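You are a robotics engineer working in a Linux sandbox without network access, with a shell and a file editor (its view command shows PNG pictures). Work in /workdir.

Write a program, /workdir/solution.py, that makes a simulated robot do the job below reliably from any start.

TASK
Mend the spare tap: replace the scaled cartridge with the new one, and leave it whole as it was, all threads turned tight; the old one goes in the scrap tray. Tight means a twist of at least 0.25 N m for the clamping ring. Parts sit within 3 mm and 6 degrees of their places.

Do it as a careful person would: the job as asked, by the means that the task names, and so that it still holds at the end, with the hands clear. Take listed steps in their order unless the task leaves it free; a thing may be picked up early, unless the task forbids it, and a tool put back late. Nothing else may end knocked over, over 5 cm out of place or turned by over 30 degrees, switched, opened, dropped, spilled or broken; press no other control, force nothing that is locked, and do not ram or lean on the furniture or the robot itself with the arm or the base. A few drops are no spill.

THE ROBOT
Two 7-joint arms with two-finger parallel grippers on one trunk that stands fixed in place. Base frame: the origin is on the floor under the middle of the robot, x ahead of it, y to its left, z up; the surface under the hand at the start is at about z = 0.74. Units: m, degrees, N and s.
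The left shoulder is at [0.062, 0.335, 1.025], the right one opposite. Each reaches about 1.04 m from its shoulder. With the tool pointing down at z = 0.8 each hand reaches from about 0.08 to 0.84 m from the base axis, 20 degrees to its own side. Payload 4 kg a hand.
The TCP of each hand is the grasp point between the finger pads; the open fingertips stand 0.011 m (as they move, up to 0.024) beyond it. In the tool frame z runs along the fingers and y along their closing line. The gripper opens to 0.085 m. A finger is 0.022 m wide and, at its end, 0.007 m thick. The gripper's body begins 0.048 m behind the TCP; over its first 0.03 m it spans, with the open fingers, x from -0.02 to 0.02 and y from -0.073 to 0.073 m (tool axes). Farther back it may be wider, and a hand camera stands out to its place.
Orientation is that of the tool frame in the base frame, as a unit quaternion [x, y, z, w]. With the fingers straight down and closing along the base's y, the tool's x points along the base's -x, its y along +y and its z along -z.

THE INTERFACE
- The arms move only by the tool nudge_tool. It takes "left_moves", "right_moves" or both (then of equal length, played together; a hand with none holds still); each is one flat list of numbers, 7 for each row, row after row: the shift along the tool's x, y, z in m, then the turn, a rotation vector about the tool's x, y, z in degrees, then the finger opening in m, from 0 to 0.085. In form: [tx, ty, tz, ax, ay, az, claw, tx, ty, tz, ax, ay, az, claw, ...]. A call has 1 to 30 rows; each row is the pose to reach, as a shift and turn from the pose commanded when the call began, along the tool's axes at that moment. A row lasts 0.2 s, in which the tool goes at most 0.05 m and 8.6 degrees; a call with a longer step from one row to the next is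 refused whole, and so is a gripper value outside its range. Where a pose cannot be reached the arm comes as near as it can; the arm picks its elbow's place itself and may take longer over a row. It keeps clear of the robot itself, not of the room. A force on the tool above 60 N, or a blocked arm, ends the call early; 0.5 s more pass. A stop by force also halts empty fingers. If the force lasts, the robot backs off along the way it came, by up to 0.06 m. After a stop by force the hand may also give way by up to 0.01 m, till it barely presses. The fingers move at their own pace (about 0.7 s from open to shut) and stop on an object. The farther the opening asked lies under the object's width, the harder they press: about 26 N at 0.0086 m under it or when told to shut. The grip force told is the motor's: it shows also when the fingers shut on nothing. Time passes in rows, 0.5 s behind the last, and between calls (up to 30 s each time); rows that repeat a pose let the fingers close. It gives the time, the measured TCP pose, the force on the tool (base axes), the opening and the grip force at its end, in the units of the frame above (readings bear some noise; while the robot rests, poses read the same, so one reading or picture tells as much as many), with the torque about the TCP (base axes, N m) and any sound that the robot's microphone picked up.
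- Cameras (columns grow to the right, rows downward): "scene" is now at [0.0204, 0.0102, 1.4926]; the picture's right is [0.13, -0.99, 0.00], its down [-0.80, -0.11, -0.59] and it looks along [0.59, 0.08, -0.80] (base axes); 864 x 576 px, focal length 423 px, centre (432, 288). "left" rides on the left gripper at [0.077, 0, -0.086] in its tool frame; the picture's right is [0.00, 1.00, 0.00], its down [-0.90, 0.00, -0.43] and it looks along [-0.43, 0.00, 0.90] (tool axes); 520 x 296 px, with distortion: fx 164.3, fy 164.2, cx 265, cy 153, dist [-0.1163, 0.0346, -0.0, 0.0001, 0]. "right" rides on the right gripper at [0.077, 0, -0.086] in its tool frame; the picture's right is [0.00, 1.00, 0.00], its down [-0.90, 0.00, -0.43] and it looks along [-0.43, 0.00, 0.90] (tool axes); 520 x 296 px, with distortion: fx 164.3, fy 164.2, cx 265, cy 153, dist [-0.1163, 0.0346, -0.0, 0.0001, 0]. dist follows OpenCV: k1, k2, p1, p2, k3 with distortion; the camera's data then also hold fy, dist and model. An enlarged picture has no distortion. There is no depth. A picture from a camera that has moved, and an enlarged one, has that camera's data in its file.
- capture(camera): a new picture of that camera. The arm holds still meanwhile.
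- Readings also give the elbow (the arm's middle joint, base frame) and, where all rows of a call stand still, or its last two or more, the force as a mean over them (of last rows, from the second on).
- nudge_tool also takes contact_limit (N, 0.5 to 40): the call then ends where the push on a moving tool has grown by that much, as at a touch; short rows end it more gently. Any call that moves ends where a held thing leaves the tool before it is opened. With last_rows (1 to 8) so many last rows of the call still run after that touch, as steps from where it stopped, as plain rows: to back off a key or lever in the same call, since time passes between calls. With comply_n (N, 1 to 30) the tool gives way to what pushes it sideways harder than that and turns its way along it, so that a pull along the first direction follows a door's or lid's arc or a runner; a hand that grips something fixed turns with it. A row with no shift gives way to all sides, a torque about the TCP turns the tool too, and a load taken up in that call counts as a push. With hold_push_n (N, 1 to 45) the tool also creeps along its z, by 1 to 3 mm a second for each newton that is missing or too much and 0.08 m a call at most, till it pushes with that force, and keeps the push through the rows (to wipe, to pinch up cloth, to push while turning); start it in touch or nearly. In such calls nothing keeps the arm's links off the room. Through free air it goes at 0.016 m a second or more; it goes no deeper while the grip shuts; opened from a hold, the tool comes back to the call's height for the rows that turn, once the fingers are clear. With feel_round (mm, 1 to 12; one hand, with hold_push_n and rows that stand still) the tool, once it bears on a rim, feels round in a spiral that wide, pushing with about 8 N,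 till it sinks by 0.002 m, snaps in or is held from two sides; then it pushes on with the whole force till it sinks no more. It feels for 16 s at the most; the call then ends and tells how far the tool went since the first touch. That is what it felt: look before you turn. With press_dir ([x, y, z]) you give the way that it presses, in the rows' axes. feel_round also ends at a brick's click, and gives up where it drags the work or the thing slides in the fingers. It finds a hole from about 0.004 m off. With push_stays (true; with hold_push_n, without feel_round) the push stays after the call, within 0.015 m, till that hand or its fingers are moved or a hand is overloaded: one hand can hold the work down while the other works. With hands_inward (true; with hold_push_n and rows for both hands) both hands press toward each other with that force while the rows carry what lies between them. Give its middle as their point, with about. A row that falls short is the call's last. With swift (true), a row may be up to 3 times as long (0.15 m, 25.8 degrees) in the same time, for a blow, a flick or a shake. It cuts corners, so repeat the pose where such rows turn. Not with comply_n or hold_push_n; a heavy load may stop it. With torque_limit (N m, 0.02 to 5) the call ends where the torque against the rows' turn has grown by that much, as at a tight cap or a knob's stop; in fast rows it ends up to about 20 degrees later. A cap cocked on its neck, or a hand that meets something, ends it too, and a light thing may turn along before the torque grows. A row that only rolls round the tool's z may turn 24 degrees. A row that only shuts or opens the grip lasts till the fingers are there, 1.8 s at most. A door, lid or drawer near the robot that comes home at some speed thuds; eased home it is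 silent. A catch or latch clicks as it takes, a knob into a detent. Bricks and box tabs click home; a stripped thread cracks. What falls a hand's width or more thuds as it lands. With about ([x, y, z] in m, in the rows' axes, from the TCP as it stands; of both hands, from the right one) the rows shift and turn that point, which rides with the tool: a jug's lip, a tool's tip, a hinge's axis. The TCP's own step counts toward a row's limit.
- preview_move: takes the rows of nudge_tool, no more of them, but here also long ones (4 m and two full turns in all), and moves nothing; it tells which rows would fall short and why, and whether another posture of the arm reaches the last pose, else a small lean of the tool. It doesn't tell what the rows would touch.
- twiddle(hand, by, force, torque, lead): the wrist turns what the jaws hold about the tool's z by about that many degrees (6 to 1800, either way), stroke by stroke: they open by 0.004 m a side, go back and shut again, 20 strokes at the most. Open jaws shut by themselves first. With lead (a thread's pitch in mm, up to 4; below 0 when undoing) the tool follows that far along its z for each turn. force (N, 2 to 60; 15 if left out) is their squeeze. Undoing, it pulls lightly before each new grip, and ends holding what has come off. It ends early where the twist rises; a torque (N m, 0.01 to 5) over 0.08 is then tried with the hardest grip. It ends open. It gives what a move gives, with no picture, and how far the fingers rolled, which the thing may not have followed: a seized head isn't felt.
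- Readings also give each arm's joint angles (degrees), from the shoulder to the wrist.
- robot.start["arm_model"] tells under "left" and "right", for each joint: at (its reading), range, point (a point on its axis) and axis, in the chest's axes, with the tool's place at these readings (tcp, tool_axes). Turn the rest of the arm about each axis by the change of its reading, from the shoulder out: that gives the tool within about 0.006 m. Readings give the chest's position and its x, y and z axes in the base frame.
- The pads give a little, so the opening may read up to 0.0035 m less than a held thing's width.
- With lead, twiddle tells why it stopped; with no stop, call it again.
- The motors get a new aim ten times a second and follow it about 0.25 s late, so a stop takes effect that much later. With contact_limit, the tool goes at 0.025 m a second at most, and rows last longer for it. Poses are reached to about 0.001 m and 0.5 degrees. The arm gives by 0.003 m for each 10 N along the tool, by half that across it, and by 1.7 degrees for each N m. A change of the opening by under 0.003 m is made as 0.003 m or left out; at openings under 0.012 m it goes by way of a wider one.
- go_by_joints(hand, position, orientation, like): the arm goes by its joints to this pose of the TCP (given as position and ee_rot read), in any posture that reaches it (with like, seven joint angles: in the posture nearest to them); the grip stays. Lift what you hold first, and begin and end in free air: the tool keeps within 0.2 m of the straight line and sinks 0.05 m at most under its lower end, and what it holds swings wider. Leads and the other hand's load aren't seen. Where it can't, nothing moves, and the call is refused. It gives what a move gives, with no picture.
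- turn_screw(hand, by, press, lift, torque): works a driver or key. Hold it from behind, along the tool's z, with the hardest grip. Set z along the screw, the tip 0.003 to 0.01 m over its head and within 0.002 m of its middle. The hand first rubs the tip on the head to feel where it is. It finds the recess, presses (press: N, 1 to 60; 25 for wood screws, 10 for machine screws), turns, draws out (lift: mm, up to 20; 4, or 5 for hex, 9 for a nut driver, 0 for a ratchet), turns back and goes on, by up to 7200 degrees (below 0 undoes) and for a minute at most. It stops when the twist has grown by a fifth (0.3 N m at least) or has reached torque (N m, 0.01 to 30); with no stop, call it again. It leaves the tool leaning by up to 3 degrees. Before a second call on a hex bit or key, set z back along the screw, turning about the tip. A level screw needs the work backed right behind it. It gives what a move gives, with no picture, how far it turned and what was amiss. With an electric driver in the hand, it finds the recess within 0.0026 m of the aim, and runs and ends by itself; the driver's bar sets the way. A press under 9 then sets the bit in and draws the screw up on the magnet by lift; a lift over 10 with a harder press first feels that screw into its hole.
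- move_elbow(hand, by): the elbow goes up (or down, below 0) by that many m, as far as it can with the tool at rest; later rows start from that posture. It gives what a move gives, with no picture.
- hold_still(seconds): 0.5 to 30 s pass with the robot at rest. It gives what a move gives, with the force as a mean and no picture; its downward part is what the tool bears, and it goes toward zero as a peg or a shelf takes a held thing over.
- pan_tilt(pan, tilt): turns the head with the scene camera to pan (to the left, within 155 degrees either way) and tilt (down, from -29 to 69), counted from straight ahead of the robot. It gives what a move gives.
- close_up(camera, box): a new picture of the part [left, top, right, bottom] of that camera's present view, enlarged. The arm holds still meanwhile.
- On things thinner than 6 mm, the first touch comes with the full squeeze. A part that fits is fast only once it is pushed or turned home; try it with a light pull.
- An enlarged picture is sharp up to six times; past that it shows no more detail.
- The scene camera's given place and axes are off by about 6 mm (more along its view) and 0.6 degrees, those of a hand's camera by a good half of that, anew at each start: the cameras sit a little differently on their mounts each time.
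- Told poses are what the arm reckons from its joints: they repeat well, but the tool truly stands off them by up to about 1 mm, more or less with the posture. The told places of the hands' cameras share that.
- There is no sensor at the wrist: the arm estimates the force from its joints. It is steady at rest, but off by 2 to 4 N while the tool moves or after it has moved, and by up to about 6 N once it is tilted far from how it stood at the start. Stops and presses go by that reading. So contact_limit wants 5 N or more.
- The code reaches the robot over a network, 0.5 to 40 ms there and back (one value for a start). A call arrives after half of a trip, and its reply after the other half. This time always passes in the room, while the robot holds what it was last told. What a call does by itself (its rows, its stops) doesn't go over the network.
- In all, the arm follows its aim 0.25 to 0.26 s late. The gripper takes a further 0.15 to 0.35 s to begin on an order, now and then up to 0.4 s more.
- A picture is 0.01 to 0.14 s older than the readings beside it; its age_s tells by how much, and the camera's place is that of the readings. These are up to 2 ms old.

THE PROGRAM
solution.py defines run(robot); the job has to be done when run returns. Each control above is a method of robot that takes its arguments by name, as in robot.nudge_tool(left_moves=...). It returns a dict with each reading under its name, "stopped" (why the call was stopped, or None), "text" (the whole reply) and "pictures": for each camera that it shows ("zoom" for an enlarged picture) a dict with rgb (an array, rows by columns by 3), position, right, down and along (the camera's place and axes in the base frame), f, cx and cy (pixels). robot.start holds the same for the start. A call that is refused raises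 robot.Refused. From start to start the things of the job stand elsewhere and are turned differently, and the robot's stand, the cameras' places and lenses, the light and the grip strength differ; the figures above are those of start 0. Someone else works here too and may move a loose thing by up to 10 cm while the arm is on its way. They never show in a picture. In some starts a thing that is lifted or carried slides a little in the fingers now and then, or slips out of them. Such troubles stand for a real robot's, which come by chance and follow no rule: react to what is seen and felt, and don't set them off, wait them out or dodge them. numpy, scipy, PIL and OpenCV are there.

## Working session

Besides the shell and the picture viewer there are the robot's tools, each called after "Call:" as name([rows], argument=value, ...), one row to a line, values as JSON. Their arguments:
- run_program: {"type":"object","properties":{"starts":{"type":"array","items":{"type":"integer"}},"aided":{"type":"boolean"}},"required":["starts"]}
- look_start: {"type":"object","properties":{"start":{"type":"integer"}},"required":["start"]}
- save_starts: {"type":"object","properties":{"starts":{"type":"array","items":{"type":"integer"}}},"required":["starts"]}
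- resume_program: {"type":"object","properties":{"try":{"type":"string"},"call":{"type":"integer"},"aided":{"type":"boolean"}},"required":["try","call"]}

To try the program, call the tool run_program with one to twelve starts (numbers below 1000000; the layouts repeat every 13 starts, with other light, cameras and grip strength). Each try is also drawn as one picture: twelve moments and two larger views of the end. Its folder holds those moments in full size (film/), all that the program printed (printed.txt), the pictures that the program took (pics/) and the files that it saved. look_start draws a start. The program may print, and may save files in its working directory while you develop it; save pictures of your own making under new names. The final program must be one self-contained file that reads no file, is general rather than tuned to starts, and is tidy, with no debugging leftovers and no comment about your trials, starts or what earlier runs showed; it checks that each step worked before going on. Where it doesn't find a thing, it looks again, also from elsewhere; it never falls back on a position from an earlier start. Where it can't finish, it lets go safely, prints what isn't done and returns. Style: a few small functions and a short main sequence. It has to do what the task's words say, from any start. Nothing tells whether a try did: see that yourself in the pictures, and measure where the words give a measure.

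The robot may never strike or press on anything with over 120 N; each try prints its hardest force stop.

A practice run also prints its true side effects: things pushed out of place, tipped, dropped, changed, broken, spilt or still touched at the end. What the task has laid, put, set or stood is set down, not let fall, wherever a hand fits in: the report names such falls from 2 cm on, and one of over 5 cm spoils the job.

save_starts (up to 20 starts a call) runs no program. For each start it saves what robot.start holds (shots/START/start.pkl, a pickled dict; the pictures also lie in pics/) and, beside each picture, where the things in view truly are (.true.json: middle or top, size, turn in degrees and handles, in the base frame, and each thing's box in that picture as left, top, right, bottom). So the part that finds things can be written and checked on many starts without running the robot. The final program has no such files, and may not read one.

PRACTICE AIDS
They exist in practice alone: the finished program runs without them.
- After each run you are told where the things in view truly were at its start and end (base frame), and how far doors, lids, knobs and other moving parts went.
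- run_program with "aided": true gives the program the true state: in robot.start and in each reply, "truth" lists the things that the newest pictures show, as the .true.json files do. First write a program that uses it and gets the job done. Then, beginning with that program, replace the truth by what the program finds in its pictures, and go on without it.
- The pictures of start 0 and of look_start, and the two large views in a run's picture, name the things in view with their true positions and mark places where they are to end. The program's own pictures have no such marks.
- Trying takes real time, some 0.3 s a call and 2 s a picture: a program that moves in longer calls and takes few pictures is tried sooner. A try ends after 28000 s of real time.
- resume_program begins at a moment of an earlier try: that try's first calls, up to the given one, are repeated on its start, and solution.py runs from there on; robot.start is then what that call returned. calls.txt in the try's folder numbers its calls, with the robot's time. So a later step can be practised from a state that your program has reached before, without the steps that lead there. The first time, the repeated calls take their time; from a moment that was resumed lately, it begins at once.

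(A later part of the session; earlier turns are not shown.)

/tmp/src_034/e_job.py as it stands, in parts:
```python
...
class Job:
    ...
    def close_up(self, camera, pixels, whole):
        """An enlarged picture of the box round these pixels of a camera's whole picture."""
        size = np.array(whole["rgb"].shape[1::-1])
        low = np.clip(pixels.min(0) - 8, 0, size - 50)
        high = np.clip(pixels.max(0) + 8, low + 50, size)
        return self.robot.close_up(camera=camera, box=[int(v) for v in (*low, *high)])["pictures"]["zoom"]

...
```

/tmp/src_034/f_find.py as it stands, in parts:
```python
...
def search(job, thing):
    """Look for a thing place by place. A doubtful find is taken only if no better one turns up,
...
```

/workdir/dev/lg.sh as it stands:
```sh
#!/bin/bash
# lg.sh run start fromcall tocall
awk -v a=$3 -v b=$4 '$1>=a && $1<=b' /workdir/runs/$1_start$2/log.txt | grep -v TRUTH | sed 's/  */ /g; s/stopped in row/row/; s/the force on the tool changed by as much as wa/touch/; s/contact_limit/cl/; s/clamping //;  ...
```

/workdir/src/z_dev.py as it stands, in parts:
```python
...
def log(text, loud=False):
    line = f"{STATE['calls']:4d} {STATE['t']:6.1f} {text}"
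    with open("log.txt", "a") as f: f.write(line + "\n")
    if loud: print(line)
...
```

```bash
cd /workdir/dev; W=230 ./lg.sh 037 53018 26 62 | grep -v FIT; sed -n 1,140p ../src/c_things.py
```

```text
 27 47.6 FOUND new views 3 at [ 0.4125 -0.0076 0.7648] match 0.59 [ 0.402 -0.0123 0.7587] tilt 90 TRUE [0.402, -0.01, 0.759] tilt 90
 28 56.3 l p=[ 0.3803 -0.0166 0.8033] h=-168.9 tilt=30.2 err=[ 0.3 -0.1 -0.6] F=[-0.3, 0.1, 0.3] Tz=-0.18 w=0.0552 wr=47 q56=64,40 
 31 58.4 l p=[ 0.3819 -0.0159 0.7994] h=-169.1 tilt=29.8 err=[-0.4 0.2 -0.2] F=[-1.0, -1.0, -0.4] Tz=-0.04 w=0.0552 wr=47 q56=65,39 
 32 60.7 l p=[ 0.4002 -0.0128 0.7691] h=-169.1 tilt=29.8 err=[ 0.7 -0.1 -0.2] F=[-1.2, 0.0, 0.4] Tz=-0.21 w=0.0552 wr=44 q56=70,35 {'cl': 8} 
 33 62.0 l p=[ 0.4002 -0.0129 0.7701] h=-169.1 tilt=29.8 err= F=[-1.5, 0.6, 0.3] Tz=-0.26 w=0.0349 wr=44 q56=70,35 
 34 64.9 l p=[ 0.3771 -0.0167 0.8091] h=-169.1 tilt=29.8 err=[-1.1 0.4 -0.1] F=[-0.8, 0.0, -0.8] Tz=-0.22 w=0.0349 wr=49 q56=63,40 {'cl': 10} 
 35 68.8 l p=[ 0.3634 -0.1909 0.8058] h=-120.5 tilt=60.0 err=[ 1.4 -0.6 -1.3] F=[0.8, 0.2, -1.1] Tz=-0.35 w=0.0349 wr=82 q56=17,31 
 36 72.7 l p=[ 0.3625 -0.1907 0.8056] h=-120.6 tilt=59.8 err=[0. 0. 0.] F=[-1.0, 0.5, -0.7] Tz=0.02 w=0.0349 wr=143 q56=-68,54 {'elbow': 1} ['left hand out of reach, approached as far as the arm can: row 1']
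 37 75.2 l p=[ 0.3624 -0.1907 0.7779] h=-120.0 tilt=60.3 err=[ 0.4 -0.4 8.8] F=[0.8, -0.2, 0.4] Tz=-0.28 w=0.0349 wr=146 q56=-69,53 {'cl': 6} ['row 10 (left hand): touchs asked; the commanded ']
 37 75.2 set down new high 0.0008
 38 76.4 l p=[ 0.3623 -0.1907 0.7778] h=-120.0 tilt=60.3 err= F=[0.9, -0.6, -0.5] Tz=-0.26 w=0.0556 wr=146 q56=-69,53 
 39 77.3 l p=[ 0.3819 -0.1565 0.8001] h=-120.0 tilt=60.3 err=[0.1 0.3 0. ] F=[-0.1, 0.3, -1.8] Tz=-0.23 w=0.0556 wr=144 q56=-65,56 
 40 83.1 l p=[0.3601 0.3301 1.0856] h=-60.0 tilt=0.2 err=[0.1 0.1 0.6] F=[-0.3, -0.9, -0.5] Tz=-0.06 w=0.0556 wr=60 q56=0,81 
 41 83.1 CHANGE [ 0.3539 -0.2006 0.7548] 0.71
 42 85.8 r p=[ 0.3156 -0.2666 0.9748] h=60.0 tilt=0.2 err=[0. 0.4 0. ] F=[-1.0, 0.7, 0.4] Tz=0.04 w=0.0853 wr=-47 q56=-0,59 
 45 89.6 r p=[ 0.3537 -0.094 0.9739] h=90.0 tilt=0.3 err=[-0.2 -0.4 -0.9] F=[0.0, -0.6, -0.9] Tz=0.06 w=0.0853 wr=-43 q56=8,62 
 48 93.4 r p=[ 0.2616 -0.1467 0.9743] h=149.8 tilt=0.3 err=[ 0.4 0.4 -0.5] F=[0.6, 1.3, -0.6] Tz=-0.07 w=0.0853 wr=-107 q56=1,59 
 50 94.4 FOUND new views 3 at [ 0.3539 -0.2006 0.7548] match 0.64 [ 0.3575 -0.2002 0.7753] tilt 0 TRUE [0.356, -0.2, 0.775] tilt 0
 51 105.0 r p=[ 0.361 -0.3295 1.0853] h=60.4 tilt=0.1 err=[1. 0.5 0.3] F=[-1.2, -1.4, -0.9] Tz=0.09 w=0.0853 wr=-61 q56=-0,81 
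 52 111.0 l p=[ 0.3599 -0.1865 0.8166] h=-94.3 tilt=14.8 err=[ 1.4 1.2 -2.3] F=[-1.4, -0.1, -0.6] Tz=-0.14 w=0.0556 wr=48 q56=-11,38 
 55 113.2 l p=[ 0.3577 -0.1896 0.8138] h=-94.8 tilt=14.9 err=[ 0.5 0.3 -0.2] F=[-0.2, -0.9, -0.8] Tz=-0.2 w=0.0556 wr=48 q56=-11,38 
 56 115.5 l p=[ 0.3566 -0.1995 0.7803] h=-94.5 tilt=15.2 err=[ 0.1 -0.6 0.1] F=[-0.7, -0.9, 0.3] Tz=-0.13 w=0.0556 wr=47 q56=-11,34 {'cl': 8} 
 57 116.8 l p=[ 0.3566 -0.1995 0.7804] h=-94.5 tilt=15.2 err= F=[-0.8, -0.8, 0.6] Tz=-0.13 w=0.0349 wr=47 q56=-11,34 
 58 119.7 l p=[ 0.3574 -0.1877 0.8234] h=-94.3 tilt=15.3 err=[-0.1 0. -0.4] F=[0.0, -0.2, -0.9] Tz=-0.01 w=0.0349 wr=47 q56=-11,38 {'cl': 10} 
 59 122.1 l p=[ 0.4084 -0.0492 0.8113] h=-90.1 tilt=14.8 err=[0.4 0. 0.9] F=[-0.5, -0.9, 0.0] Tz=0.07 w=0.0349 wr=60 q56=-13,30 
 60 124.7 l p=[ 0.4081 -0.0495 0.7803] h=-90.1 tilt=15.3 err=[ 0.1 -0.3 7.9] F=[-1.2, 0.0, 1.6] Tz=-0.06 w=0.0349 wr=61 q56=-14,25 {'cl': 6} ['row 10 (left hand): touchs asked; the commanded ']
 60 124.7 set down new high -0.0001
 61 125.8 l p=[ 0.4081 -0.0495 0.7803] h=-90.1 tilt=15.3 err= F=[-1.0, -0.2, 1.0] Tz=-0.06 w=0.0556 wr=61 q56=-14,25 
 62 126.7 l p=[ 0.408 -0.0373 0.8235] h=-90.1 tilt=15.4 err=[-0.1 0.3 -0.2] F=[-0.9, -0.1, -0.4] Tz=-0.12 w=0.0556 wr=61 q56=-13,30 
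# ------------------------------------------------------------------ the things of the job

UPRIGHT, ON_SIDE, UPSIDE_DOWN = np.eye(4), pose(tilt=(0, -90, 0)), pose(tilt=(0, 180, 0))
SLANTS = [pose(tilt=(0, -angle, 0)) for angle in (28, 48, 68, 112, 132, 152)]


class Thing:
    """faces: in how many directions it looks the same; paint: points at which its colour shows;
    rests: how it can lie on a floor; leans: how it can lie propped up on something."""
    rests, leans = [UPRIGHT], []

    def __init__(self, name, solids, colour="plain", faces=2):
        self.name, self.solids, self.colour, self.faces = name, solids, colour, faces
        self.skin = self.paint = skin(solids)
        self.middle = (self.skin.min(0) + self.skin.max(0)) / 2
        self.pose, self.lost, self.finds = None, True, []

    def place(self):
        return apply(self.pose, self.middle)

    def foot(self, m):
        """The height of its lowest point in that pose."""
        return apply(m, self.skin)[:, 2].min()

    def rested(self, m, floor):
        return up(floor - self.foot(m)) @ m

    def attitudes(self, tilt):
        """Its poses on a floor with that tilt, turned every way, with its middle over the origin."""
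        period = 360 / self.faces if abs(tilt[2, 2]) > 0.99 and self.faces > 2 else 360
        last = 0 if self.pose is None else heading_of(self.pose)
        return [self.rested(pose(heading=last + turn) @ tilt @ pose(-self.middle), 0)
                for turn in np.arange(0, period, 12 if period == 360 else 30)]

    def tipped(self, m, angle):
        """The pose tipped to every side, as if one edge were propped up."""
        ways = np.linspace(0, 2 * np.pi, max(6, angle // 3), endpoint=False)
        tips = [np.array([0, 0, 0, np.cos(way), np.sin(way), 0]) * angle for way in ways]
        return [self.rested(changed(m, tip, pose(apply(m, self.middle))), self.foot(m)) for tip in tips]

    def lookalikes(self, m):
        """The pose, and others that it may be taken for: turned end for end, or tipped over a step."""
        swapped = changed(m, np.array([0, 0, 0, 0, 0, 180]), pose(apply(m, self.middle)))
        return [m, swapped, *self.tipped(m, 10), *self.tipped(up(-0.008) @ m, 10)]


class Part(Thing):
    """A part of the tap. seat: its foot's height in the tap; entry: how far above that it has to be lined up;
    tips: the height of the fingertips that hold it from above;
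    pinches: where it can be held, the usual place first, as (frame, length along that frame's z, width, faces);
    heavy: its centre of mass; stands: the poses on a floor in which it can be let go."""

    def __init__(self, name, solids, colour, paint, seat, entry, tips, pinches, heavy, faces=12,
                 rests=(UPRIGHT, ON_SIDE, UPSIDE_DOWN), leans=SLANTS):
        super().__init__(name, solids, colour, faces)
        self.paint = lathe((paint[0], paint[1]), (paint[0], paint[1] + 1)).corners
        self.seat, self.entry, self.tips, self.pinches, self.width = seat, entry, tips, pinches, pinches[0][2]
        self.rests, self.leans, self.heavy = rests, leans, np.array(heavy)
        spins = [pose(heading=spin) for spin in range(0, 360, 15)]
        level = [self.rested(tilt @ spin, 0) for tilt in rests for spin in (spins if tilt is ON_SIDE else spins[:1])]
        askew = [self.rested(pose(tilt=(0, -angle, 0)) @ spin, 0) for angle in (30, 45, 58) for spin in spins]
        self.stands = np.array(level + [m for m in askew if self.rights_itself(m)])

    def rights_itself(self, m):
        """Whether it rests on its foot's rim in this pose, which leans toward -x, and would tip back upright."""
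        rim = apply(m, self.solids[0].corners)
        lowest = rim[rim[:, 2].argmin()]
        return lowest[2] < 0.001 and apply(m, self.heavy)[0] > lowest[0] + 0.0025


def cartridge(name, colour):
    solids = [lathe((17.5, 0), (17.5, 36)), lathe((12.5, 50), smooth=((12.5, 36), (11.5, 51))),
              box((-4.4, 4.4), (-4.4, 4.4), (51, 71)), box((17, 20.3), (-2.3, 2.3), (28, 36))]
    pinches = [(up(0.053), 0.018, 0.009, 24), (up(0.037), 0.013, 0.025, 24), (up(0), 0.036, 0.035, 24)]
    return Part(name, solids, colour, paint=(9, 42), seat=0.092, entry=0.036, tips=0.0525, pinches=pinches,
                heavy=(0, 0, 0.028), faces=4, rests=(UPRIGHT, ON_SIDE), leans=SLANTS[:-1])


def lever():
    root = pose((0.02, 0, 0.0187), tilt=(0, 87, 0))
    solids = [lathe((21.7, 0), (7.5, 0), (18.7, 25.2), smooth=((21.7, 20.5), (9, 25.8))),
              *moved(root, [box((-2.25, 2.25), (-7, 7), (0, 65))])]
    leans = [pose(tilt=(0, pitch, 0)) @ pose(tilt=(roll, 0, 0))
             for roll in range(0, 360, 45) for pitch in (-22, 0, 25) if pitch or roll % 90]
    return Part("lever", solids, "plain", paint=(14, 15), seat=0.144, entry=0.019, tips=0.0015,
                pinches=[(up(0), 0.0205, 0.044, 24), (root, 0.065, 0.014, 2)], heavy=(0.006, 0, 0.014), faces=2,
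                rests=(UPRIGHT, pose(tilt=(90, 8, 8)), pose(tilt=(-90, 8, -8)), UPSIDE_DOWN), leans=leans)


def shroud():
    solids = [lathe((26.5, 0), (26.5, 19), (13.2, 27), (24.5, 0), hollow=lathe((25, -1), (25, 18), (13.7, 27.5)))]
    return Part("shroud", solids, "plain", paint=(19, 20), seat=0.116, entry=0.017, tips=0.0015,
                pinches=[(up(0), 0.019, 0.053, 24)], heavy=(0, 0, 0.015))


def ring():
    solids = [lathe((23.2, 0), (23.2, 15), (13, 15), (20.8, 0), hollow=lathe((21.3, -1), (21.3, 9), (13.5, 15.5)))]
    return Part("clamping ring", solids, "brass", paint=(16.5, 12), seat=0.118, entry=0.012, tips=0.0015,
                pinches=[(up(0), 0.015, 0.0475, 24)], heavy=(0, 0, 0.0095))


def tap():
    spout = moved(pose((0, 0, 0.062), tilt=(0, 79, 0)), [lathe(smooth=((10.5, 20), (10.5, 128)), sides=24)])
    return Thing("tap", [box((-64.7, 105), (-61.7, 61.7), (0, 27)), lathe((26.5, 27), (26.5, 116.5)),
                         lathe((20.4, 116.5), (20.4, 128), (18.6, 128)), *spout], faces=1)


def tray():
    floor, whole = box((-46, 46), (-56, 56), (1, 4)), lathe((13, 0), (13, 24), (10.5, 24), sides=24, stretch=(37, 47))
    thing = Thing("scrap tray", [floor, whole])
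    thing.skin = thing.skin[(abs(thing.skin[:, :2]) > (0.045, 0.055)).any(1) | (thing.skin[:, 2] < 0.005)]
    return thing


def board():
    return Thing("board", [box((-265, 265), (-135, 135), (0, 8))], "red")


def leaflet():
    """The room that is left for the leaflet behind the board, in the board's frame."""
    return Thing("leaflet", moved(pose((0, 0.155, 0), tilt=(-12, 0, 0)), [box((-350, 350), (0, 1), (0, 275))]))
```

```bash
cd /workdir/dev; cat ../src/f_find.py
```

```text
# ------------------------------------------------------------------ finding things

SEEN, SURE = 0.33, 0.43


def judge(job, pictures, thing, guesses, radius, spread, grain=0.0015, frame=None):
    """(match, pose) of a thing in pictures. Its colour must show there, and counts if it is a telling one."""
    others = [s for t in job.others(thing) if t not in (job.tray, job.board)
              and not (thing is job.tap and t in job.fitted) for s in moved(t.pose, t.solids)]
    for picture in pictures:
        picture.screens = picture.hand + others
    match, m = fit(pictures, job.shape(thing), guesses, radius, spread, grain, frame)
    points = apply(m, thing.paint)
    paint = np.concatenate([p.colour(thing.colour, points)[0, p.shows(points)[1]] for p in pictures])
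    share = paint.mean() if len(paint) else 0.5
    log_fit(job, pictures, thing, match, m, share, (guesses, radius, spread, grain, frame))  #dev
    if thing.colour == "plain":
        return match * (share >= 0.5), m
    if thing is job.ring and tilt_of(m) < 75:
        match -= max(0, np.mean([roughness(picture, m) for picture in pictures]) - 0.25)
    return (match + 0.1 * share) * (share > 0.15), m


def roughness(picture, m):
    """How much of the way round the ring's flange shows edges, as the ring's inside would."""
    rims = apply(m, np.array([lathe((radius, 15), (radius, 16)).corners[:36] for radius in np.linspace(15.5, 19.5, 7)]))
    normals = picture.normals(rims, np.cross(m[:3, 2], rims - m[:3, 3]) * 50)
    edges = picture.strength(picture.pixels(rims), normals, 1).max(0)
    return np.mean(edges * picture.shows(rims[3])[1])


def look_at(job, arm, thing):
    """A picture of a thing; of the tap, its top and the block behind it."""
    if thing is job.tap:
        return arm.look(apply(thing.pose, np.array([(0, 0, 0.09), (0, 0, 0.17)])), 0.04)
    return arm.look(apply(thing.pose, thing.skin[::9]), 0.012)


def measure(job, pictures, thing, guesses, radius, grain=0.0015):
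    """(match, pose) of a thing, taken to rest as guessed unless the pictures tell otherwise."""
    match, m = judge(job, pictures, thing, guesses, radius, FLAT, grain)
    if thing in job.parts and match > SEEN / 2:
        better, n = judge(job, pictures, thing, thing.lookalikes(m), 0.0045, UNEVEN)
        differs = abs(n[2, 3] - m[2, 3]) > 0.005 or axis_angle(m, n) > 4
        if better > match + 0.1 and differs and not job.stands_free(thing, m):
            m = n
        match = max(match, better - 0.05)
    return match, m


def confirm(job, picture, thing, radius=0.012):
    """Measure a thing near where it is thought to be."""
    match, m = measure(job, [picture], thing, [thing.pose], radius)
    if match < SEEN:
        thing.lost = True
        raise Mishap(f"the {thing.name} is not where it was")
    job.note(thing, m)


def viewpoints(job, arm, place, height):
    """Up to three poses at a height from which the hand's camera sees a place: from above, then as unlike as can be."""
    def worth(option):
        _, eye, flaw = option
        return min((norm(eye - other) for _, other, _ in chosen), default=-gap(pose(eye), pose(place))) - flaw

    obstacles, tap = job.obstacles(None, height - 0.06), [] if job.tap.lost else moved(job.tap.pose, job.tap.solids)
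    corners, options, chosen = place + grid((-0.02, 0.02), (-0.02, 0.02)), [], []
    for heading, slope in itertools.product(range(0, 360, 30), (-0.2, 0, 0.3, 0.6)):
        aside = slope * (height - arm.mount[2, 3] - place[2])
        m = arm.over(np.array([*place[:2], height]), heading) @ pose((aside - arm.mount[0, 3], 0, 0))
        eye = (m @ arm.mount)[:3, 3]
        if arm.strain(m) < np.inf and clearance(obstacles, apply(m, hand_shape(WIDE)[1])) > 0.014:
            options.append((m, eye, 0.1 * hidden(tap, corners, eye).sum() + arm.strain(m) / 3000))
    for _ in range(3 if options else 0):
        chosen.append(max(options, key=worth))
    return [m for m, _, _ in chosen]


def views(job, place, reach, count=3, height=0.235):
    """Pictures of a place from several sides, by the hand in use if it gets there, with the known parts rubbed out."""
    def unhandy(arm):
        return arm.strain(arm.over(place + (0, 0, 0.05))) == np.inf, arm is not (job.busy or job.arm)

    for arm in sorted(job.arms, key=unhandy):
        if poses := viewpoints(job, arm, place, job.table + height)[:count]:
            break
    arm.opening, pictures = arm.opening if arm.part else WIDE, []
    for m in poses:
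        with contextlib.suppress(OutOfReach):
            travel(job, arm, m)
            pictures.append(arm.look(place + [(0, 0, -0.02), (0, 0, 0.04)], reach))
    for picture, part in itertools.product(pictures, job.parts):
        if not part.lost and not job.on_axis(part):
            picture.blank(apply(part.pose, part.skin))
    return pictures


def find(job, pictures, thing, cells):
    """(match, pose) of a thing within 3 cm of one of these places, however it lies."""
    patch, props = grid(*[np.linspace(-0.04, 0.04, 30)] * 2), job.obstacles(thing, job.table + 0.02)
    cells = [cell for cell in cells if any(p.colour(thing.colour, cell + patch).mean() > 0.01 for p in pictures)]
    spots = [pose((*cell[:2], floor)) for cell in cells for floor in job.floors(cell, 0.03, thing)]
    propped = [spot for spot in spots if props.query(spot[:3, 3])[0] < 0.055]
    groups = [[spot @ m for m in thing.attitudes(tilt) for spot in spots] for tilt in thing.rests]
    groups.append([spot @ m for tilt in thing.leans for m in thing.attitudes(tilt) for spot in propped])
    return best_of(measure(job, pictures, thing, guesses, 0.03, 0.003) for guesses in groups if guesses)


def find_on_tap(job, pictures, part):
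    """(match, pose) of a part that has fallen onto the tap's top."""
    upright = [job.tap.pose @ up(part.seat + rise) for rise in np.arange(0.002, 0.04, 0.006)]
    tipped = [n for m in upright for angle in (15, 30, 55) for n in part.tipped(m, angle)]
    return best_of([judge(job, pictures, part, upright, 0.006, UNEVEN),
                    judge(job, pictures, part, tipped, 0.02, UNEVEN, 0.002)])


def overview(job):
    """An enlarged picture of the bench from the head's camera, with the hands out of the way."""
    if job.busy:
        rest(job, job.busy)
    return Picture(job.close_up("scene", *job.bench))


def slope_of(image):
    return norm(np.dstack([cv2.Sobel(image, -1, *d) for d in ((1, 0), (0, 1))]), axis=2)


def changes(job):
    """Places where the head's camera sees edges that were not there at first, though no part is known to be there."""
    first = job.first_view
    before, now = (np.log(cv2.GaussianBlur(p.rgb.astype(np.float32), (0, 0), 1.5) + 20) for p in (first, overview(job)))
    change = (np.minimum(slope_of(now), slope_of(now - before)) > 0.28).astype(np.float32)
    seats = [apply(job.tap.pose @ up(part.seat), part.skin) for part in job.parts]
    known = [apply(part.pose, part.skin) for part in job.parts if not part.lost]
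    for points in seats + known + [apply(arm.pose, hand_shape(WIDE)[1]) for arm in job.arms]:
        change[first.cover(points, 8)] = 0
    places = apply(job.board.pose, grid(np.arange(-0.42, 0.42, 0.004), np.arange(-0.33, 0.16, 0.004)))
    places[:, 2] = job.floor_under(places) + 0.015
    share = sample(cv2.GaussianBlur(change, (0, 0), 0.015 * first.scale(places)), first.pixels(places)[None])[0]
    log_changes(job, before, now, change)  #dev
    while share.max() > 0.25:
        patch = norm(places - places[share.argmax()], axis=1) < 0.06
        place = np.average(places[patch], 0, share[patch] ** 2)
        log(f"CHANGE {place} {share.max():.2f}")  #dev
        share[norm(places - place, axis=1) < 0.045] = share[share.argmax()] = 0
        yield place


def suspects(job, thing):
    """Places where a lost thing may be, likeliest first; in the end the whole bench is looked over."""
    last = (job.board if thing.pose is None else thing).place()
    if thing in job.parts:
        yield from itertools.islice(changes(job), 4)
    yield np.array([*last[:2], job.table + 0.025])
    if thing in job.parts:
        yield apply(job.tap.pose, np.array([0, 0, 0.145]))
    tiles = apply(job.board.pose, grid(np.arange(-0.4, 0.41, 0.2), np.arange(-0.35, 0.06, 0.2)) + (0, 0, 0.025))
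    for tile in sorted(tiles, key=lambda tile: norm(tile - last)):
        match, m = find(job, views(job, tile, 0.17, 1), thing, tile + grid(*[np.arange(-0.09, 0.1, 0.06)] * 2))
        if match > SEEN:
            yield apply(m, thing.middle)


def search(job, thing):
    """Look for a thing place by place. A doubtful find is taken only if no better one turns up,
    and one that was made before has led nowhere, so it counts for less."""
    best, reach = (0, None), 0.03 + norm(thing.middle - thing.skin, axis=1).max()
    for count, place in enumerate(suspects(job, thing)):
        on_tap, pictures = place[2] > job.table + 0.12, views(job, place, reach)
        match, m = find_on_tap(job, pictures, thing) if on_tap and pictures else find(job, pictures, thing, [place])
        log_find(job, pictures, thing, place, (match, m))  #dev
        best = best_of([best, (match and match - 0.06 * sum(gap(m, old) < 0.015 for old in thing.finds), m)])
        if best[0] > max(SURE - 0.03 * count, SEEN):
            thing.finds.append(best[1])
            return job.note(thing, best[1])
    raise Stuck(f"the {thing.name} was not found")


def find_lug(job, part):
    """Look straight down on a standing cartridge from close by, and turn its pose so that x points to its lug."""
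    part.lost, lug = True, grid((0.019, 0.0195), (-0.001, 0, 0.001)) + (0, 0, 0.036)
    for height in (0.12, 0.17, 0.235):
        if pictures := views(job, part.place(), 0.025, 1, part.pose[2, 3] - job.table + height):
            match, m = judge(job, pictures, part, [part.pose @ pose(heading=h) for h in range(0, 90, 10)], 0.0045, FLAT)
            if match > SEEN:
                m = max((m @ pose(heading=h) for h in range(0, 360, 90)),
                        key=lambda n: pictures[0].colour(part.colour, apply(n, lug)).mean())
                log_lug(job, pictures, part, m, lug)  #dev
                return job.note(part, m)
    raise Mishap(f"the {part.name}'s lug was not seen")


def biggest_patch(picture, colour, height):
    """Where the biggest patch of a colour lies on a level plane: its outline's points, or None."""
    xs, ys = np.arange(0.2, 1.0, 0.003), np.arange(-0.7, 0.7, 0.003)
    mask = picture.colour(colour, (grid(xs, ys) + (0, 0, height)).reshape(len(xs), len(ys), 3)) > 0.5
    mask = cv2.morphologyEx(mask.astype(np.uint8), cv2.MORPH_OPEN, np.ones((3, 3)))
    mask = cv2.morphologyEx(mask, cv2.MORPH_CLOSE, np.ones((25, 25)))
    patches = cv2.findContours(mask, cv2.RETR_EXTERNAL, cv2.CHAIN_APPROX_NONE)[0]
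    if patches:
        columns, rows = max(patches, key=cv2.contourArea)[:, 0].T
        return np.transpose([xs[rows], ys[columns]]).astype(np.float32)


def find_board(job):
    """Turn the head till it sees the red board whole; gives that picture."""
    for pan in (None, 0, 25, -25):
        if pan is not None:
            job.reply = job.robot.pan_tilt(pan=pan, tilt=50)
        shot = job.robot.capture(camera="scene")["pictures"]["scene"]
        patch = biggest_patch(Picture(shot), "red", job.table + 0.008)
        if patch is not None:
            middle, sides, angle = cv2.minAreaRect(patch)
            if abs(max(sides) - 0.53) < 0.08:
                heading = (angle + 90 * (sides[1] > sides[0])) % 180 - 180
                for thing in (job.board, job.leaflet):
                    job.note(thing, pose((*middle, job.table), heading))
                return shot
    raise Stuck("the work board was not found")


def survey(job):
    """Find the board, tap, tray and new cartridge roughly, with the head's camera."""
    for arm in job.arms:
        rest(job, arm)
        arm.learn_camera()
    shot = find_board(job)
    at = Picture(shot).pixels(apply(job.board.pose, grid((-0.36, 0.36), (-0.33, 0.3))))
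    job.bench = np.transpose([at.real, at.imag]), shot
    job.first_view = picture = overview(job)
    for thing, turn in ((job.tap, 360), (job.tray, 180)):
        guesses = [job.board.pose @ pose((x, 0, 0.008), h) for x in (-0.13, 0.13) for h in range(0, turn, 15)]
        match, m = judge(job, [picture], thing, guesses, 0.13, FLAT, 0.004)
        if match > 0.2:
            job.note(thing, m)
            picture.blank(apply(m, thing.skin))
    patch = biggest_patch(picture, "blue", job.table + 0.025)
    if patch is not None:
        job.new.pose = pose((*patch.mean(0), job.table))
    for thing in (job.tap, job.tray):
        if thing.lost:
            search(job, thing)
    job.arm = min(job.arms, key=lambda arm: max(norm(arm.stretch(job.tap.pose[:3, 3] + (0, 0, 0.21))),
                                                norm(arm.stretch(job.tray.pose[:3, 3] + (0, 0, 0.08))) - 0.02))


def measure_tap(job):
    """Find the tap exactly with the working hand's camera, and feel how high it is."""
    arm, tap = job.arm, job.tap
    rough = tap.pose

    def above(height):
        return arm.over(apply(tap.pose, np.array([0, 0, 0.17 + fingertips(0) + height])))

    if tap.lost:
        search(job, tap)
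    arm.opening = 0.0
    travel(job, arm, above(0.035))
    confirm(job, look_at(job, arm, tap), tap, 0.04)
    arm.move(above(0.015))
    if not arm.feel(above(-0.015)):
        raise Mishap("the tap's top was not felt")
    rise = arm.pose[2, 3] - above(0)[2, 3]
    log(f"rise {rise:.4f} tcp z {arm.pose[2, 3]:.4f}")  #dev
    arm.let_go()
    job.table += rise
    job.note(tap, up(rise) @ tap.pose)
    if gap(tap.pose, rough) < 0.04:
        shift = pose(tap.pose[:3, 3] - rough[:3, 3])
        job.first_view.camera = shift @ job.first_view.camera
        for thing in (job.board, job.leaflet, job.tray, job.new):
            thing.pose = None if thing.pose is None else shift @ thing.pose
```

```bash
cd /workdir; cat > solution.py <<'E'
def run(robot):
    print("\n".join(l for l in robot.start["text"].split("\n") if not l.startswith(("right_", "chest", "head"))))
    robot.close_up(camera="left", box=[130, 100, 400, 296])
E
cat runs/036_start53024/calls.txt | sed -n 60,125p | tr '\n' ';'
```

```text
60 120.6 s hold_still;61 120.6 s close_up;62 122.3 s nudge_tool;63 123.0 s nudge_tool;64 124.8 s nudge_tool;65 125.5 s nudge_tool;66 129.6 s nudge_tool;67 130.7 s nudge_tool;68 134.9 s nudge_tool;69 135.9 s hold_still;70 135.9 s close_up;71 136.9 s nudge_tool;72 138.7 s nudge_tool;73 139.4 s nudge_tool;74 143.7 s nudge_tool;75 144.8 s nudge_tool;76 148.9 s nudge_tool;77 149.9 s hold_still;78 149.9 s close_up;79 151.0 s nudge_tool;80 151.7 s nudge_tool;81 152.4 s nudge_tool;82 154.0 s nudge_tool;83 154.7 s nudge_tool;84 158.8 s nudge_tool;85 159.9 s nudge_tool;86 163.9 s nudge_tool;87 164.9 s hold_still;88 164.9 s close_up;89 167.3 s nudge_tool;90 168.0 s nudge_tool;91 172.0 s nudge_tool;92 172.9 s nudge_tool;93 175.2 s nudge_tool;94 176.7 s nudge_tool;95 181.8 s nudge_tool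;96 181.8 s close_up;97 186.0 s nudge_tool;98 187.6 s move_elbow;99 188.6 s hold_still;100 188.6 s close_up;101 191.5 s nudge_tool;102 192.5 s hold_still;103 192.5 s close_up;104 195.4 s nudge_tool;105 196.5 s hold_still;106 196.5 s close_up;107 203.6 s nudge_tool;108 204.6 s hold_still;109 204.6 s close_up;110 206.7 s nudge_tool;111 207.7 s hold_still;112 207.7 s close_up;113 210.5 s nudge_tool;114 211.5 s hold_still;115 211.5 s close_up;116 221.0 s nudge_tool;117 222.0 s hold_still;118 222.0 s close_up;119 223.2 s nudge_tool;120 225.5 s nudge_tool;121 227.5 s nudge_tool;122 232.3 s nudge_tool;123 234.8 s nudge_tool;124 235.9 s nudge_tool;125 236.8 s nudge_tool;
```

Call:
resume_program(try="037_start53024", call=45, aided=true)

```text
start 53024: the program ran to its end; ended at 88 s after 1 calls; force stops 0; side effects: tap old is still touched; tap shroud is still touched; picture: runs/038_start53024/film.png
truly, at the start (base frame, m): new cartridge middle [0.491, 0.001, 0.783], turned -35.0 degrees; domed shroud middle [0.593, 0.11, 0.878], turned 0.0 degrees; mixer lever middle [0.593, 0.077, 0.905], turned 0.0 degrees; tap scrap top [0.558, 0.28, 0.752], turned -90.0 degrees; spare tap middle [0.593, 0.076, 0.812], turned 0.0 degrees; red work board middle [0.613, 0.085, 0.744], turned -90.0 degrees; scrap tray middle [0.558, 0.28, 0.76], turned -90.0 degrees
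truly, at the end (base frame, m): new cartridge middle [0.491, 0.001, 0.783], turned -35.0 degrees; domed shroud middle [0.593, 0.11, 0.879], turned 0.0 degrees; mixer lever middle [0.409, 0.084, 0.753], turned 1.0 degrees; scaled cartridge middle [0.593, 0.109, 0.875], turned 0.0 degrees; tap scrap top [0.558, 0.28, 0.752], turned -90.0 degrees; spare tap middle [0.593, 0.076, 0.812], turned 0.0 degrees; red work board middle [0.613, 0.085, 0.744], turned -90.0 degrees; scrap tray middle [0.558, 0.28, 0.76], turned -90.0 degrees; spare tap leaflet middle [0.898, 0.16, 0.873], turned -90.0 degrees
time: 88.2
left_position: [0.5941, 0.1097, 0.9169]
left_ee_rot: [0.709, -0.705, 0.003, -0.001]
left_wrist_force: [-2.2, 1.1, 12.3]
left_wrist_torque: [0.21, 0.17, 0.02]
left_width: 0.0091
left_gripper_force: 31.0
left_joint angles: [12.0, 44.0, -20.7, 67.9, 15.2, 70.3, 57.3]
left_elbow: [0.3461, 0.2748, 1.329]
left joints allow a turn about the tool's z of: [140.0, -270.0]
heard: pop
```

Call:
resume_program(try="036_start53018", call=37, aided=true)

```text
start 53018: the program ran to its end; ended at 76 s after 1 calls; force stops 0; side effects: tap new is still touched; picture: runs/039_start53018/film.png
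truly, at the start (base frame, m): new cartridge middle [0.402, -0.01, 0.759], turned 101.0 degrees; domed shroud middle [0.593, 0.06, 0.878], turned 0.0 degrees; mixer lever middle [0.593, 0.027, 0.905], turned 0.0 degrees; tap scrap top [0.558, 0.23, 0.752], turned -90.0 degrees; spare tap middle [0.593, 0.027, 0.812], turned 0.0 degrees; scrap tray middle [0.558, 0.23, 0.76], turned -90.0 degrees
truly, at the end (base frame, m): new cartridge middle [0.356, -0.199, 0.776], turned -178.0 degrees; domed shroud middle [0.593, 0.06, 0.878], turned 0.0 degrees; mixer lever middle [0.593, 0.027, 0.905], turned 0.0 degrees; tap scrap top [0.558, 0.23, 0.752], turned -90.0 degrees; spare tap middle [0.593, 0.027, 0.812], turned 0.0 degrees; red work board middle [0.613, 0.035, 0.744], turned -90.0 degrees
time: 76.3
left_position: [0.3613, -0.1909, 0.8071]
left_ee_rot: [-0.433, 0.752, -0.251, -0.429]
left_wrist_force: [0.6, -0.1, -0.7]
left_wrist_torque: [-0.14, -0.01, -0.21]
left_width: 0.0244
left_gripper_force: 42.7
left_joint angles: [29.9, 60.2, -6.1, 90.0, -72.8, 58.0, 144.7]
left_elbow: [0.3789, 0.1529, 1.2341]
left hand out of reach, approached as far as the arm can: row 1
```

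Call:
resume_program(try="036_start53018", call=38, aided=true)

```text
start 53018: the program ran to its end; ended at 79 s after 1 calls; force stops 0; side effects: tap new is still touched; picture: runs/040_start53018/film.png
truly, at the start (base frame, m): new cartridge middle [0.402, -0.01, 0.759], turned 101.0 degrees; domed shroud middle [0.593, 0.06, 0.878], turned 0.0 degrees; mixer lever middle [0.593, 0.027, 0.905], turned 0.0 degrees; tap scrap top [0.558, 0.23, 0.752], turned -90.0 degrees; spare tap middle [0.593, 0.027, 0.812], turned 0.0 degrees; scrap tray middle [0.558, 0.23, 0.76], turned -90.0 degrees
truly, at the end (base frame, m): new cartridge middle [0.356, -0.2, 0.776], turned 175.0 degrees; mixer lever middle [0.593, 0.027, 0.905], turned 0.0 degrees; tap scrap top [0.558, 0.23, 0.752], turned -90.0 degrees; spare tap middle [0.593, 0.027, 0.812], turned 0.0 degrees; red work board middle [0.613, 0.035, 0.744], turned -90.0 degrees
time: 78.8
left_position: [0.3614, -0.1914, 0.7787]
left_ee_rot: [-0.432, 0.749, -0.252, -0.434]
left_wrist_force: [0.1, 0.9, 0.2]
left_wrist_torque: [-0.13, -0.18, -0.11]
left_width: 0.0349
left_gripper_force: 42.7
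left_joint angles: [29.6, 64.1, -6.4, 88.8, -74.1, 57.8, 147.7]
left_elbow: [0.3909, 0.1479, 1.2091]
left joints allow a turn about the tool's z of: [30.0, -320.0]
stopped in row 10 (left hand): the force on the tool changed by as much as was asked; the commanded pose now lies on the row's line, as far along as the tool got
```

Call:
resume_program(try="036_start53018", call=39, aided=true)

```text
start 53018: the program ran to its end; ended at 80 s after 1 calls; force stops 0; side effects: tap new is still touched; picture: runs/041_start53018/film.png
truly, at the start (base frame, m): new cartridge middle [0.402, -0.01, 0.759], turned 101.0 degrees; domed shroud middle [0.593, 0.06, 0.878], turned 0.0 degrees; mixer lever middle [0.593, 0.027, 0.905], turned 0.0 degrees; tap scrap top [0.558, 0.23, 0.752], turned -90.0 degrees; spare tap middle [0.593, 0.027, 0.812], turned 0.0 degrees; scrap tray middle [0.558, 0.23, 0.76], turned -90.0 degrees
truly, at the end (base frame, m): new cartridge middle [0.356, -0.2, 0.776], turned 175.0 degrees; mixer lever middle [0.593, 0.027, 0.905], turned 0.0 degrees; tap scrap top [0.558, 0.23, 0.752], turned -90.0 degrees; spare tap middle [0.593, 0.027, 0.812], turned 0.0 degrees; red work board middle [0.613, 0.035, 0.744], turned -90.0 degrees
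time: 79.9
left_position: [0.3615, -0.1915, 0.7787]
left_ee_rot: [-0.433, 0.749, -0.252, -0.434]
left_wrist_force: [0.4, 1.4, 0.9]
left_wrist_torque: [-0.12, -0.18, -0.18]
left_width: 0.0349
left_gripper_force: 42.7
left_joint angles: [29.5, 64.1, -6.5, 88.7, -73.9, 57.7, 147.5]
left_elbow: [0.3919, 0.1479, 1.2091]
left joints allow a turn about the tool's z of: [30.0, -320.0]
stopped in row 3 (left hand): the force on the tool changed by as much as was asked; the commanded pose now lies on the row's line, as far along as the tool got
```

```bash
cp /tmp/final_034.py /workdir/solution.py
```

```text
(no output)
```

```bash
cd /workdir/runs; cat */printed.txt | grep -E "^(Trying again|Stopped|The hand)" | sed 's/Not done.*//' | sort | uniq -c | sort -rn | head -50; python3 - <<'E'
import glob,re,collections
for f in sorted(glob.glob("0[23]*/log.txt")):
    held=None;prev={}
    for l in open(f):
        m=re.search(r"^\s*(\d+)\s+([\d.]+)\s+([lr]) p=\[([^\]]*)\].*? err=(\[[^\]]*\])? F=.* w=([\d.-]+)",l)
        if not m: continue
        call,t,side,p,err,w=m.groups(); w=float(w)
        pw=prev.get(side); prev[side]=w
        if pw is None: continue
        if err is None and "{" not in l:
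            if w<pw-0.004 and w>0.004 and held is None: held=(side,w); continue
            if w>pw+0.004: held=None; continue
        if held and held[0]==side:
            if w>held[1]+0.006: held=None
            elif 0.004<w<held[1]-0.002:
                print(f,call,p,held[1],w,"left" in l); held=None
            elif w<0.004: held=None
E
```

```text
     68 Trying again: the arm did not get there.
     30 Trying again: the clamping ring is not where it was.
     29 Trying again: the arm met something on its way.
     20 Trying again: the fingers missed the lever.
     18 Trying again: the tap was not seen well.
     18 Trying again: the lever is not where it was.
     18 Trying again: the fingers missed the clamping ring.
     17 Trying again: the fingers missed the scaled cartridge.
     13 Trying again: the shroud is not where it was.
     13 Trying again: the scaled cartridge is not where it was.
     12 Trying again: the lever slipped out of the hand.
     11 Trying again: the new cartridge is not where it was.
     10 Trying again: the clamping ring slipped out of the hand.
     10 Stopped: it went wrong too often. 
      9 Trying again: the scaled cartridge slipped out of the hand.
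      9 Trying again: INJECTED drop of the shroud.
      8 Trying again: the tap is not where it was.
      8 Trying again: the new cartridge slipped out of the hand.
      7 Trying again: the new cartridge did not get down to its place.
      7 Trying again: the fingers did not get down to the lever.
      6 Trying again: the shroud slipped out of the hand.
      6 Trying again: the fingers did not get down to the shroud.
      6 Trying again: INJECTED drop of the lever.
      6 Trying again: INJECTED drop of the clamping ring.
      5 Trying again: the clamping ring did not get down to its place.
      5 Trying again: INJECTED drop of the scaled cartridge.
      5 Trying again: INJECTED drop of the new cartridge.
      2 Trying again: the shroud did not snap home.
      2 Trying again: the scrap tray is not where it was.
      2 Trying again: the scaled cartridge lies otherwise than it seemed.
      2 Trying again: the lever lies otherwise than it seemed.
      2 Stopped: the tap was not found. 
      1 Trying again: the lever sat askew in the hand.
      1 Trying again: the fingers missed the new cartridge.
      1 Trying again: the fingers did not get down to the clamping ring.
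      1 Trying again: it found no way there; nothing moved.
      1 The hand could not be cleared: there is no free place for the new cartridge.
      1 The hand could not be cleared: it went wrong too often.
      1 Stopped: there is no free place for the new cartridge. 
      1 Stopped: there is no free place for the clamping ring. 
      1 Stopped: the lever was not found. 
      1 Stopped: the clamping ring was not found. 
      1 Stopped: no hand can get at the shroud. 
020_start14/log.txt 48 0.5207 0.0159 0.9435 0.0442 0.0333 True
020_start14/log.txt 220 0.4848 0.0999 0.8675 0.0528 0.0285 True
020_start27/log.txt 230 0.5949 0.0591 0.9143 0.0305 0.0269 False
020_start30/log.txt 236 0.6057 0.0516 0.9152 0.0299 0.0223 False
020_start31/log.txt 221 0.6418 0.0599 0.9397 0.03 0.0277 False
021_start17/log.txt 196  0.4745 -0.0369  0.8402 0.048 0.0257 True
022_start39/log.txt 311 0.6428 0.0601 0.9381 0.0301 0.0259 False
022_start41/log.txt 260  0.6455 -0.0404  0.9142 0.03 0.0258 False
023_start42/log.txt 184  0.4709 -0.2051  0.8091 0.0473 0.0396 False
024_start46/log.txt 57  0.4173 -0.0103  0.7995 0.0446 0.029 True
025_start45/log.txt 122  0.4117 -0.1117  0.7827 0.0464 0.0356 True
027_start53/log.txt 267 0.4236 0.0899 0.8088 0.0439 0.0122 True
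027_start54/log.txt 208  0.6429 -0.0385  0.9149 0.03 0.0228 False
027_start59/log.txt 212 0.6442 0.0094 0.9139 0.0304 0.0252 False
027_start60/log.txt 231 0.6442 0.01   0.935  0.03 0.0276 True
027_start61/log.txt 139  0.4968 -0.0581  0.8188 0.0479 0.034 True
027_start61/log.txt 235 0.6406 0.0592 0.9149 0.0299 0.0235 False
027_start62/log.txt 235 0.4753 0.1128 0.8762 0.0441 0.0331 True
027_start63/log.txt 204 0.6442 0.0108 0.9148 0.03 0.0276 False
028_start65/log.txt 254 0.6459 0.0616 0.9144 0.0299 0.0224 False
028_start67/log.txt 229  0.6445 -0.0387  0.9145 0.0304 0.0224 False
028_start68/log.txt 212  0.6448 -0.0376  0.9149 0.03 0.0252 False
028_start71/log.txt 221  0.5923 -0.088   0.9402 0.0304 0.024 True
028_start71/log.txt 269  0.4689 -0.089   0.8578 0.044 0.0324 True
028_start72/log.txt 214 0.642  0.0094 0.9387 0.03 0.0267 True
028_start72/log.txt 221 0.5272 0.016  0.874  0.044 0.0165 True
028_start75/log.txt 216 0.5944 0.1085 0.9151 0.0301 0.0223 False
033_start57/log.txt 255 0.642  0.0585 0.9142 0.0299 0.0274 False
033_start61/log.txt 238 0.6416 0.0587 0.9151 0.0296 0.0231 False
033_start61/log.txt 246 0.4911 0.0611 0.8279 0.0439 0.0136 True
033_start63/log.txt 224 0.6427 0.0099 0.915  0.03 0.0236 False
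033_start64/log.txt 259  0.5949 -0.1511  0.8687 0.0532 0.036 True
037_start2009/log.txt 92 0.6396 0.0092 0.955  0.0476 0.0291 True
037_start53024/log.txt 45 0.5941 0.1096 0.917  0.0528 0.0091 False
```

```bash
cd /workdir/runs; grep -c "met something" */printed.txt | grep -v ":0"; grep -l "no free place" */printed.txt; cd ../dev; W=200 ./lg.sh 023 42 180 188 | grep -v FIT; for r in 033_start64 033_start65 033_start66 028_start69 037_start53018; do echo $r; grep -E "^ +[0-9]+ +[0-9.]+ +[lr] p=" ../runs/$r/log.txt | awk '{for(i=1;i<=NF;i++) if ($i ~ /^tilt=/) {t=substr($i,6); if (t>10) print}}' | grep "{'contact_limit': 6}\|contact_limit': 8" | sed 's/  */ /g' | cut -c1-150 | head -5; done; cat fk.py
```

```text
020_start17/printed.txt:4
020_start30/printed.txt:6
024_start42/printed.txt:10
024_start46/printed.txt:2
024_start47/printed.txt:12
037_start53024/printed.txt:24
021_start33/printed.txt
025_start40/printed.txt
036_start53018/printed.txt
 181 324.3 r p=[ 0.6608 -0.1155 0.8217] h=-91.1 tilt=0.1 err=[ 0. 0.2 -0.7] F=[2.4, -0.6, 1.0] Tz=0.05 w=0.0684 wr=96 q56=-27,70 
 182 326.2 r p=[ 0.6606 -0.1157 0.7979] h=-91.0 tilt=0.2 err=[-0.2 -0. 0.5] F=[1.6, -1.2, 2.2] Tz=0.21 w=0.0684 wr=95 q56=-28,67 {'cl': 8} 
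 183 327.9 r p=[ 0.6561 -0.1155 0.7994] h=-91.5 tilt=0.1 err= F=[-9.2, -2.5, 6.2] Tz=-0.05 w=0.0473 wr=96 q56=-27,66 
 184 335.2 r p=[ 0.4709 -0.2051 0.8091] h=86.6 tilt=0.8 err=[12.4 5.9 14.7] F=[8.1, 12.4, 11.0] Tz=-1.28 w=0.0396 wr=-57 q56=15,38 
 185 336.0 r p=[ 0.4688 -0.2049 0.8062] h=89.4 tilt=1.3 err=[10.3 6.1 11.8] F=[17.9, 18.3, 30.2] Tz=-0.86 w=0.044 wr=-58 q56=16,36 
 185 336.0 MISHAP the arm did not get there
 186 337.5 r p=[ 0.4554 -0.2204 0.7889] h=89.9 tilt=1.4 err=[-3.1 -9.4 -5.5] F=[12.7, 5.4, 23.8] Tz=-0.56 w=0.0572 wr=-57 q56=19,31 
 187 338.2 r p=[ 0.4548 -0.22 0.7896] h=89.4 tilt=0.6 err=[-3.7 -9. -4.8] F=[7.5, -8.3, 18.2] Tz=-0.4 w=0.0561 wr=-58 q56=17,34 
 188 339.3 r p=[ 0.4545 -0.2201 0.7951] h=88.3 tilt=0.4 err=[-4. -9.1 38.7] F=[-2.9, -0.1, -0.7] Tz=-0.63 w=0.0508 wr=-57 q56=17,34 {'cl': 6} ['row 2 (right hand): touchs asked; the commanded ']
033_start64
 33 67.6 l p=[ 0.4684 -0.2357 0.7708] h=-166.8 tilt=33.2 err=[ 0.4 -0.5 1.3] F=[-1.7, 2.0, 1.8] Tz=-0.39 w=0.0293 wr=69 q56=45,26 {'contact_limit': 8}
 38 80.0 l p=[ 0.5233 -0.1045 0.8182] h=-135.7 tilt=60.3 err=[ 0.4 0.7 11.4] F=[-0.1, -0.3, 0.0] Tz=-0.05 w=0.0092 wr=120 q56=-38,92 {'contact_limit':
 39 81.2 l p=[ 0.5232 -0.1044 0.8183] h=-135.4 tilt=60.2 err=[ 0.3 0.8 11.5] F=[-0.5, 0.3, -0.8] Tz=0.22 w=0.0092 wr=120 q56=-37,92 {'contact_limit': 
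 276 466.0 r p=[ 0.4818 -0.1098 0.7698] h=118.4 tilt=30.1 err=[-0. -0.9 -0.1] F=[-3.5, -3.5, -1.5] Tz=0.61 w=0.0732 wr=-44 q56=38,52 {'contact_limit':
 281 479.0 r p=[ 0.5147 -0.1481 0.7746] h=120.1 tilt=59.8 err=[-0.1 -0.5 10.8] F=[0.0, 1.6, 0.0] Tz=0.31 w=0.054 wr=-147 q56=-42,83 {'contact_limit': 
033_start65
 32 67.2 l p=[ 0.4668 -0.1186 0.7692] h=-174.9 tilt=30.0 err=[-0.4 -0.2 0.3] F=[-1.3, -0.6, -2.4] Tz=-0.1 w=0.0551 wr=69 q56=57,40 {'contact_limit': 8
 37 81.1 l p=[0.4654 0.015 0.7793] h=-119.2 tilt=60.1 err=[ 0.2 -0.1 9.5] F=[-0.5, 0.4, -1.9] Tz=0.13 w=0.0372 wr=144 q56=-47,68 {'contact_limit': 6} 
 183 346.2 l p=[0.4274 0.0385 0.7695] h=-178.5 tilt=33.2 err=[-0.1 0.5 0.3] F=[0.1, 0.2, -1.7] Tz=0.04 w=0.0289 wr=74 q56=48,40 {'contact_limit': 8} 
 188 358.1 l p=[0.4678 0.0137 0.8162] h=-135.7 tilt=60.6 err=[-0.4 0. 9.3] F=[0.4, 0.8, -3.9] Tz=0.01 w=0.0091 wr=137 q56=-35,84 {'contact_limit': 6} 
033_start66
 33 62.4 l p=[0.4157 0.0178 0.7699] h=177.3 tilt=29.8 err=[0.4 0.2 0.2] F=[0.8, 0.2, 0.7] Tz=0.21 w=0.0553 wr=40 q56=81,-11 {'contact_limit': 8} 
 37 77.2 l p=[ 0.4027 -0.1796 0.7772] h=0.2 tilt=60.0 err=[ 0.7 -0.8 7.8] F=[2.1, 0.7, 1.3] Tz=0.3 w=0.0345 wr=-144 q56=69,46 {'contact_limit': 6} ['s
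 281 485.2 l p=[0.5945 0.0602 0.9196] h=-89.8 tilt=4.8 err=[-0.1 0.3 3.2] F=[0.4, 0.2, 1.0] Tz=0.28 w=0.044 wr=77 q56=-20,71 {'contact_limit': 6} ['st
028_start69
 33 63.0 l p=[ 0.4026 -0.0104 0.7694] h=-169.3 tilt=30.0 err=[ 0.7 -0.5 0.6] F=[1.2, 0.0, 3.5] Tz=0.01 w=0.0552 wr=47 q56=66,31 {'contact_limit': 8} 
 38 76.7 l p=[ 0.3677 -0.2252 0.7764] h=-150.1 tilt=60.0 err=[-0.1 -0.1 7.6] F=[1.5, -1.9, 2.2] Tz=-0.33 w=0.0348 wr=126 q56=-48,89 {'contact_limit': 
 57 118.3 l p=[ 0.3582 -0.2271 0.78 ] h=-108.0 tilt=14.9 err=[-0.5 0.2 0.3] F=[-2.2, 0.5, 3.0] Tz=0.08 w=0.0555 wr=65 q56=-19,43 {'contact_limit': 8} 
 61 127.7 l p=[ 0.4078 -0.0494 0.7803] h=-74.6 tilt=15.0 err=[ 0. -1. 8.2] F=[-0.1, -2.3, 3.0] Tz=0.02 w=0.0348 wr=58 q56=-28,23 {'contact_limit': 6} 
 280 503.1 l p=[0.5934 0.0617 0.9167] h=-90.2 tilt=2.0 err=[0.2 0.8 3.6] F=[0.5, -0.5, 0.7] Tz=0.03 w=0.044 wr=77 q56=-20,73 {'contact_limit': 6} ['st
037_start53018
 32 60.7 l p=[ 0.4002 -0.0128 0.7691] h=-169.1 tilt=29.8 err=[ 0.7 -0.1 -0.2] F=[-1.2, 0.0, 0.4] Tz=-0.21 w=0.0552 wr=44 q56=70,35 {'contact_limit': 8
 37 75.2 l p=[ 0.3624 -0.1907 0.7779] h=-120.0 tilt=60.3 err=[ 0.4 -0.4 8.8] F=[0.8, -0.2, 0.4] Tz=-0.28 w=0.0349 wr=146 q56=-69,53 {'contact_limit': 
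 56 115.5 l p=[ 0.3566 -0.1995 0.7803] h=-94.5 tilt=15.2 err=[ 0.1 -0.6 0.1] F=[-0.7, -0.9, 0.3] Tz=-0.13 w=0.0556 wr=47 q56=-11,34 {'contact_limit': 
 60 124.7 l p=[ 0.4081 -0.0495 0.7803] h=-90.1 tilt=15.3 err=[ 0.1 -0.3 7.9] F=[-1.2, 0.0, 1.6] Tz=-0.06 w=0.0349 wr=61 q56=-14,25 {'contact_limit': 6
"""fk.py run:start:call -> index of best fit at that call"""
from ft import *
for a in sys.argv[1:]:
    r, s, c = a.split(":"); run = rundir(f"{r}:{s}")
    L = [l.split() for l in open(run + "/log.txt") if " FIT " in l]
    c0 = max(int(l[0]) for l in L if int(l[0]) <= int(c.rstrip("be")))
    L = [(float(re.search(r"match=([-0-9.]+)", " ".join(l))[1]) * (float(re.search(r"col=([-0-9.]+)", " ".join(l))[1]) > 0.3), l[3]) for l in L if int(l[0]) == c0]
    print(f"{r}:{s}:{max(L)[1]}" + (c[-1] if c[-1] in "be" else ""), end=" ")
```

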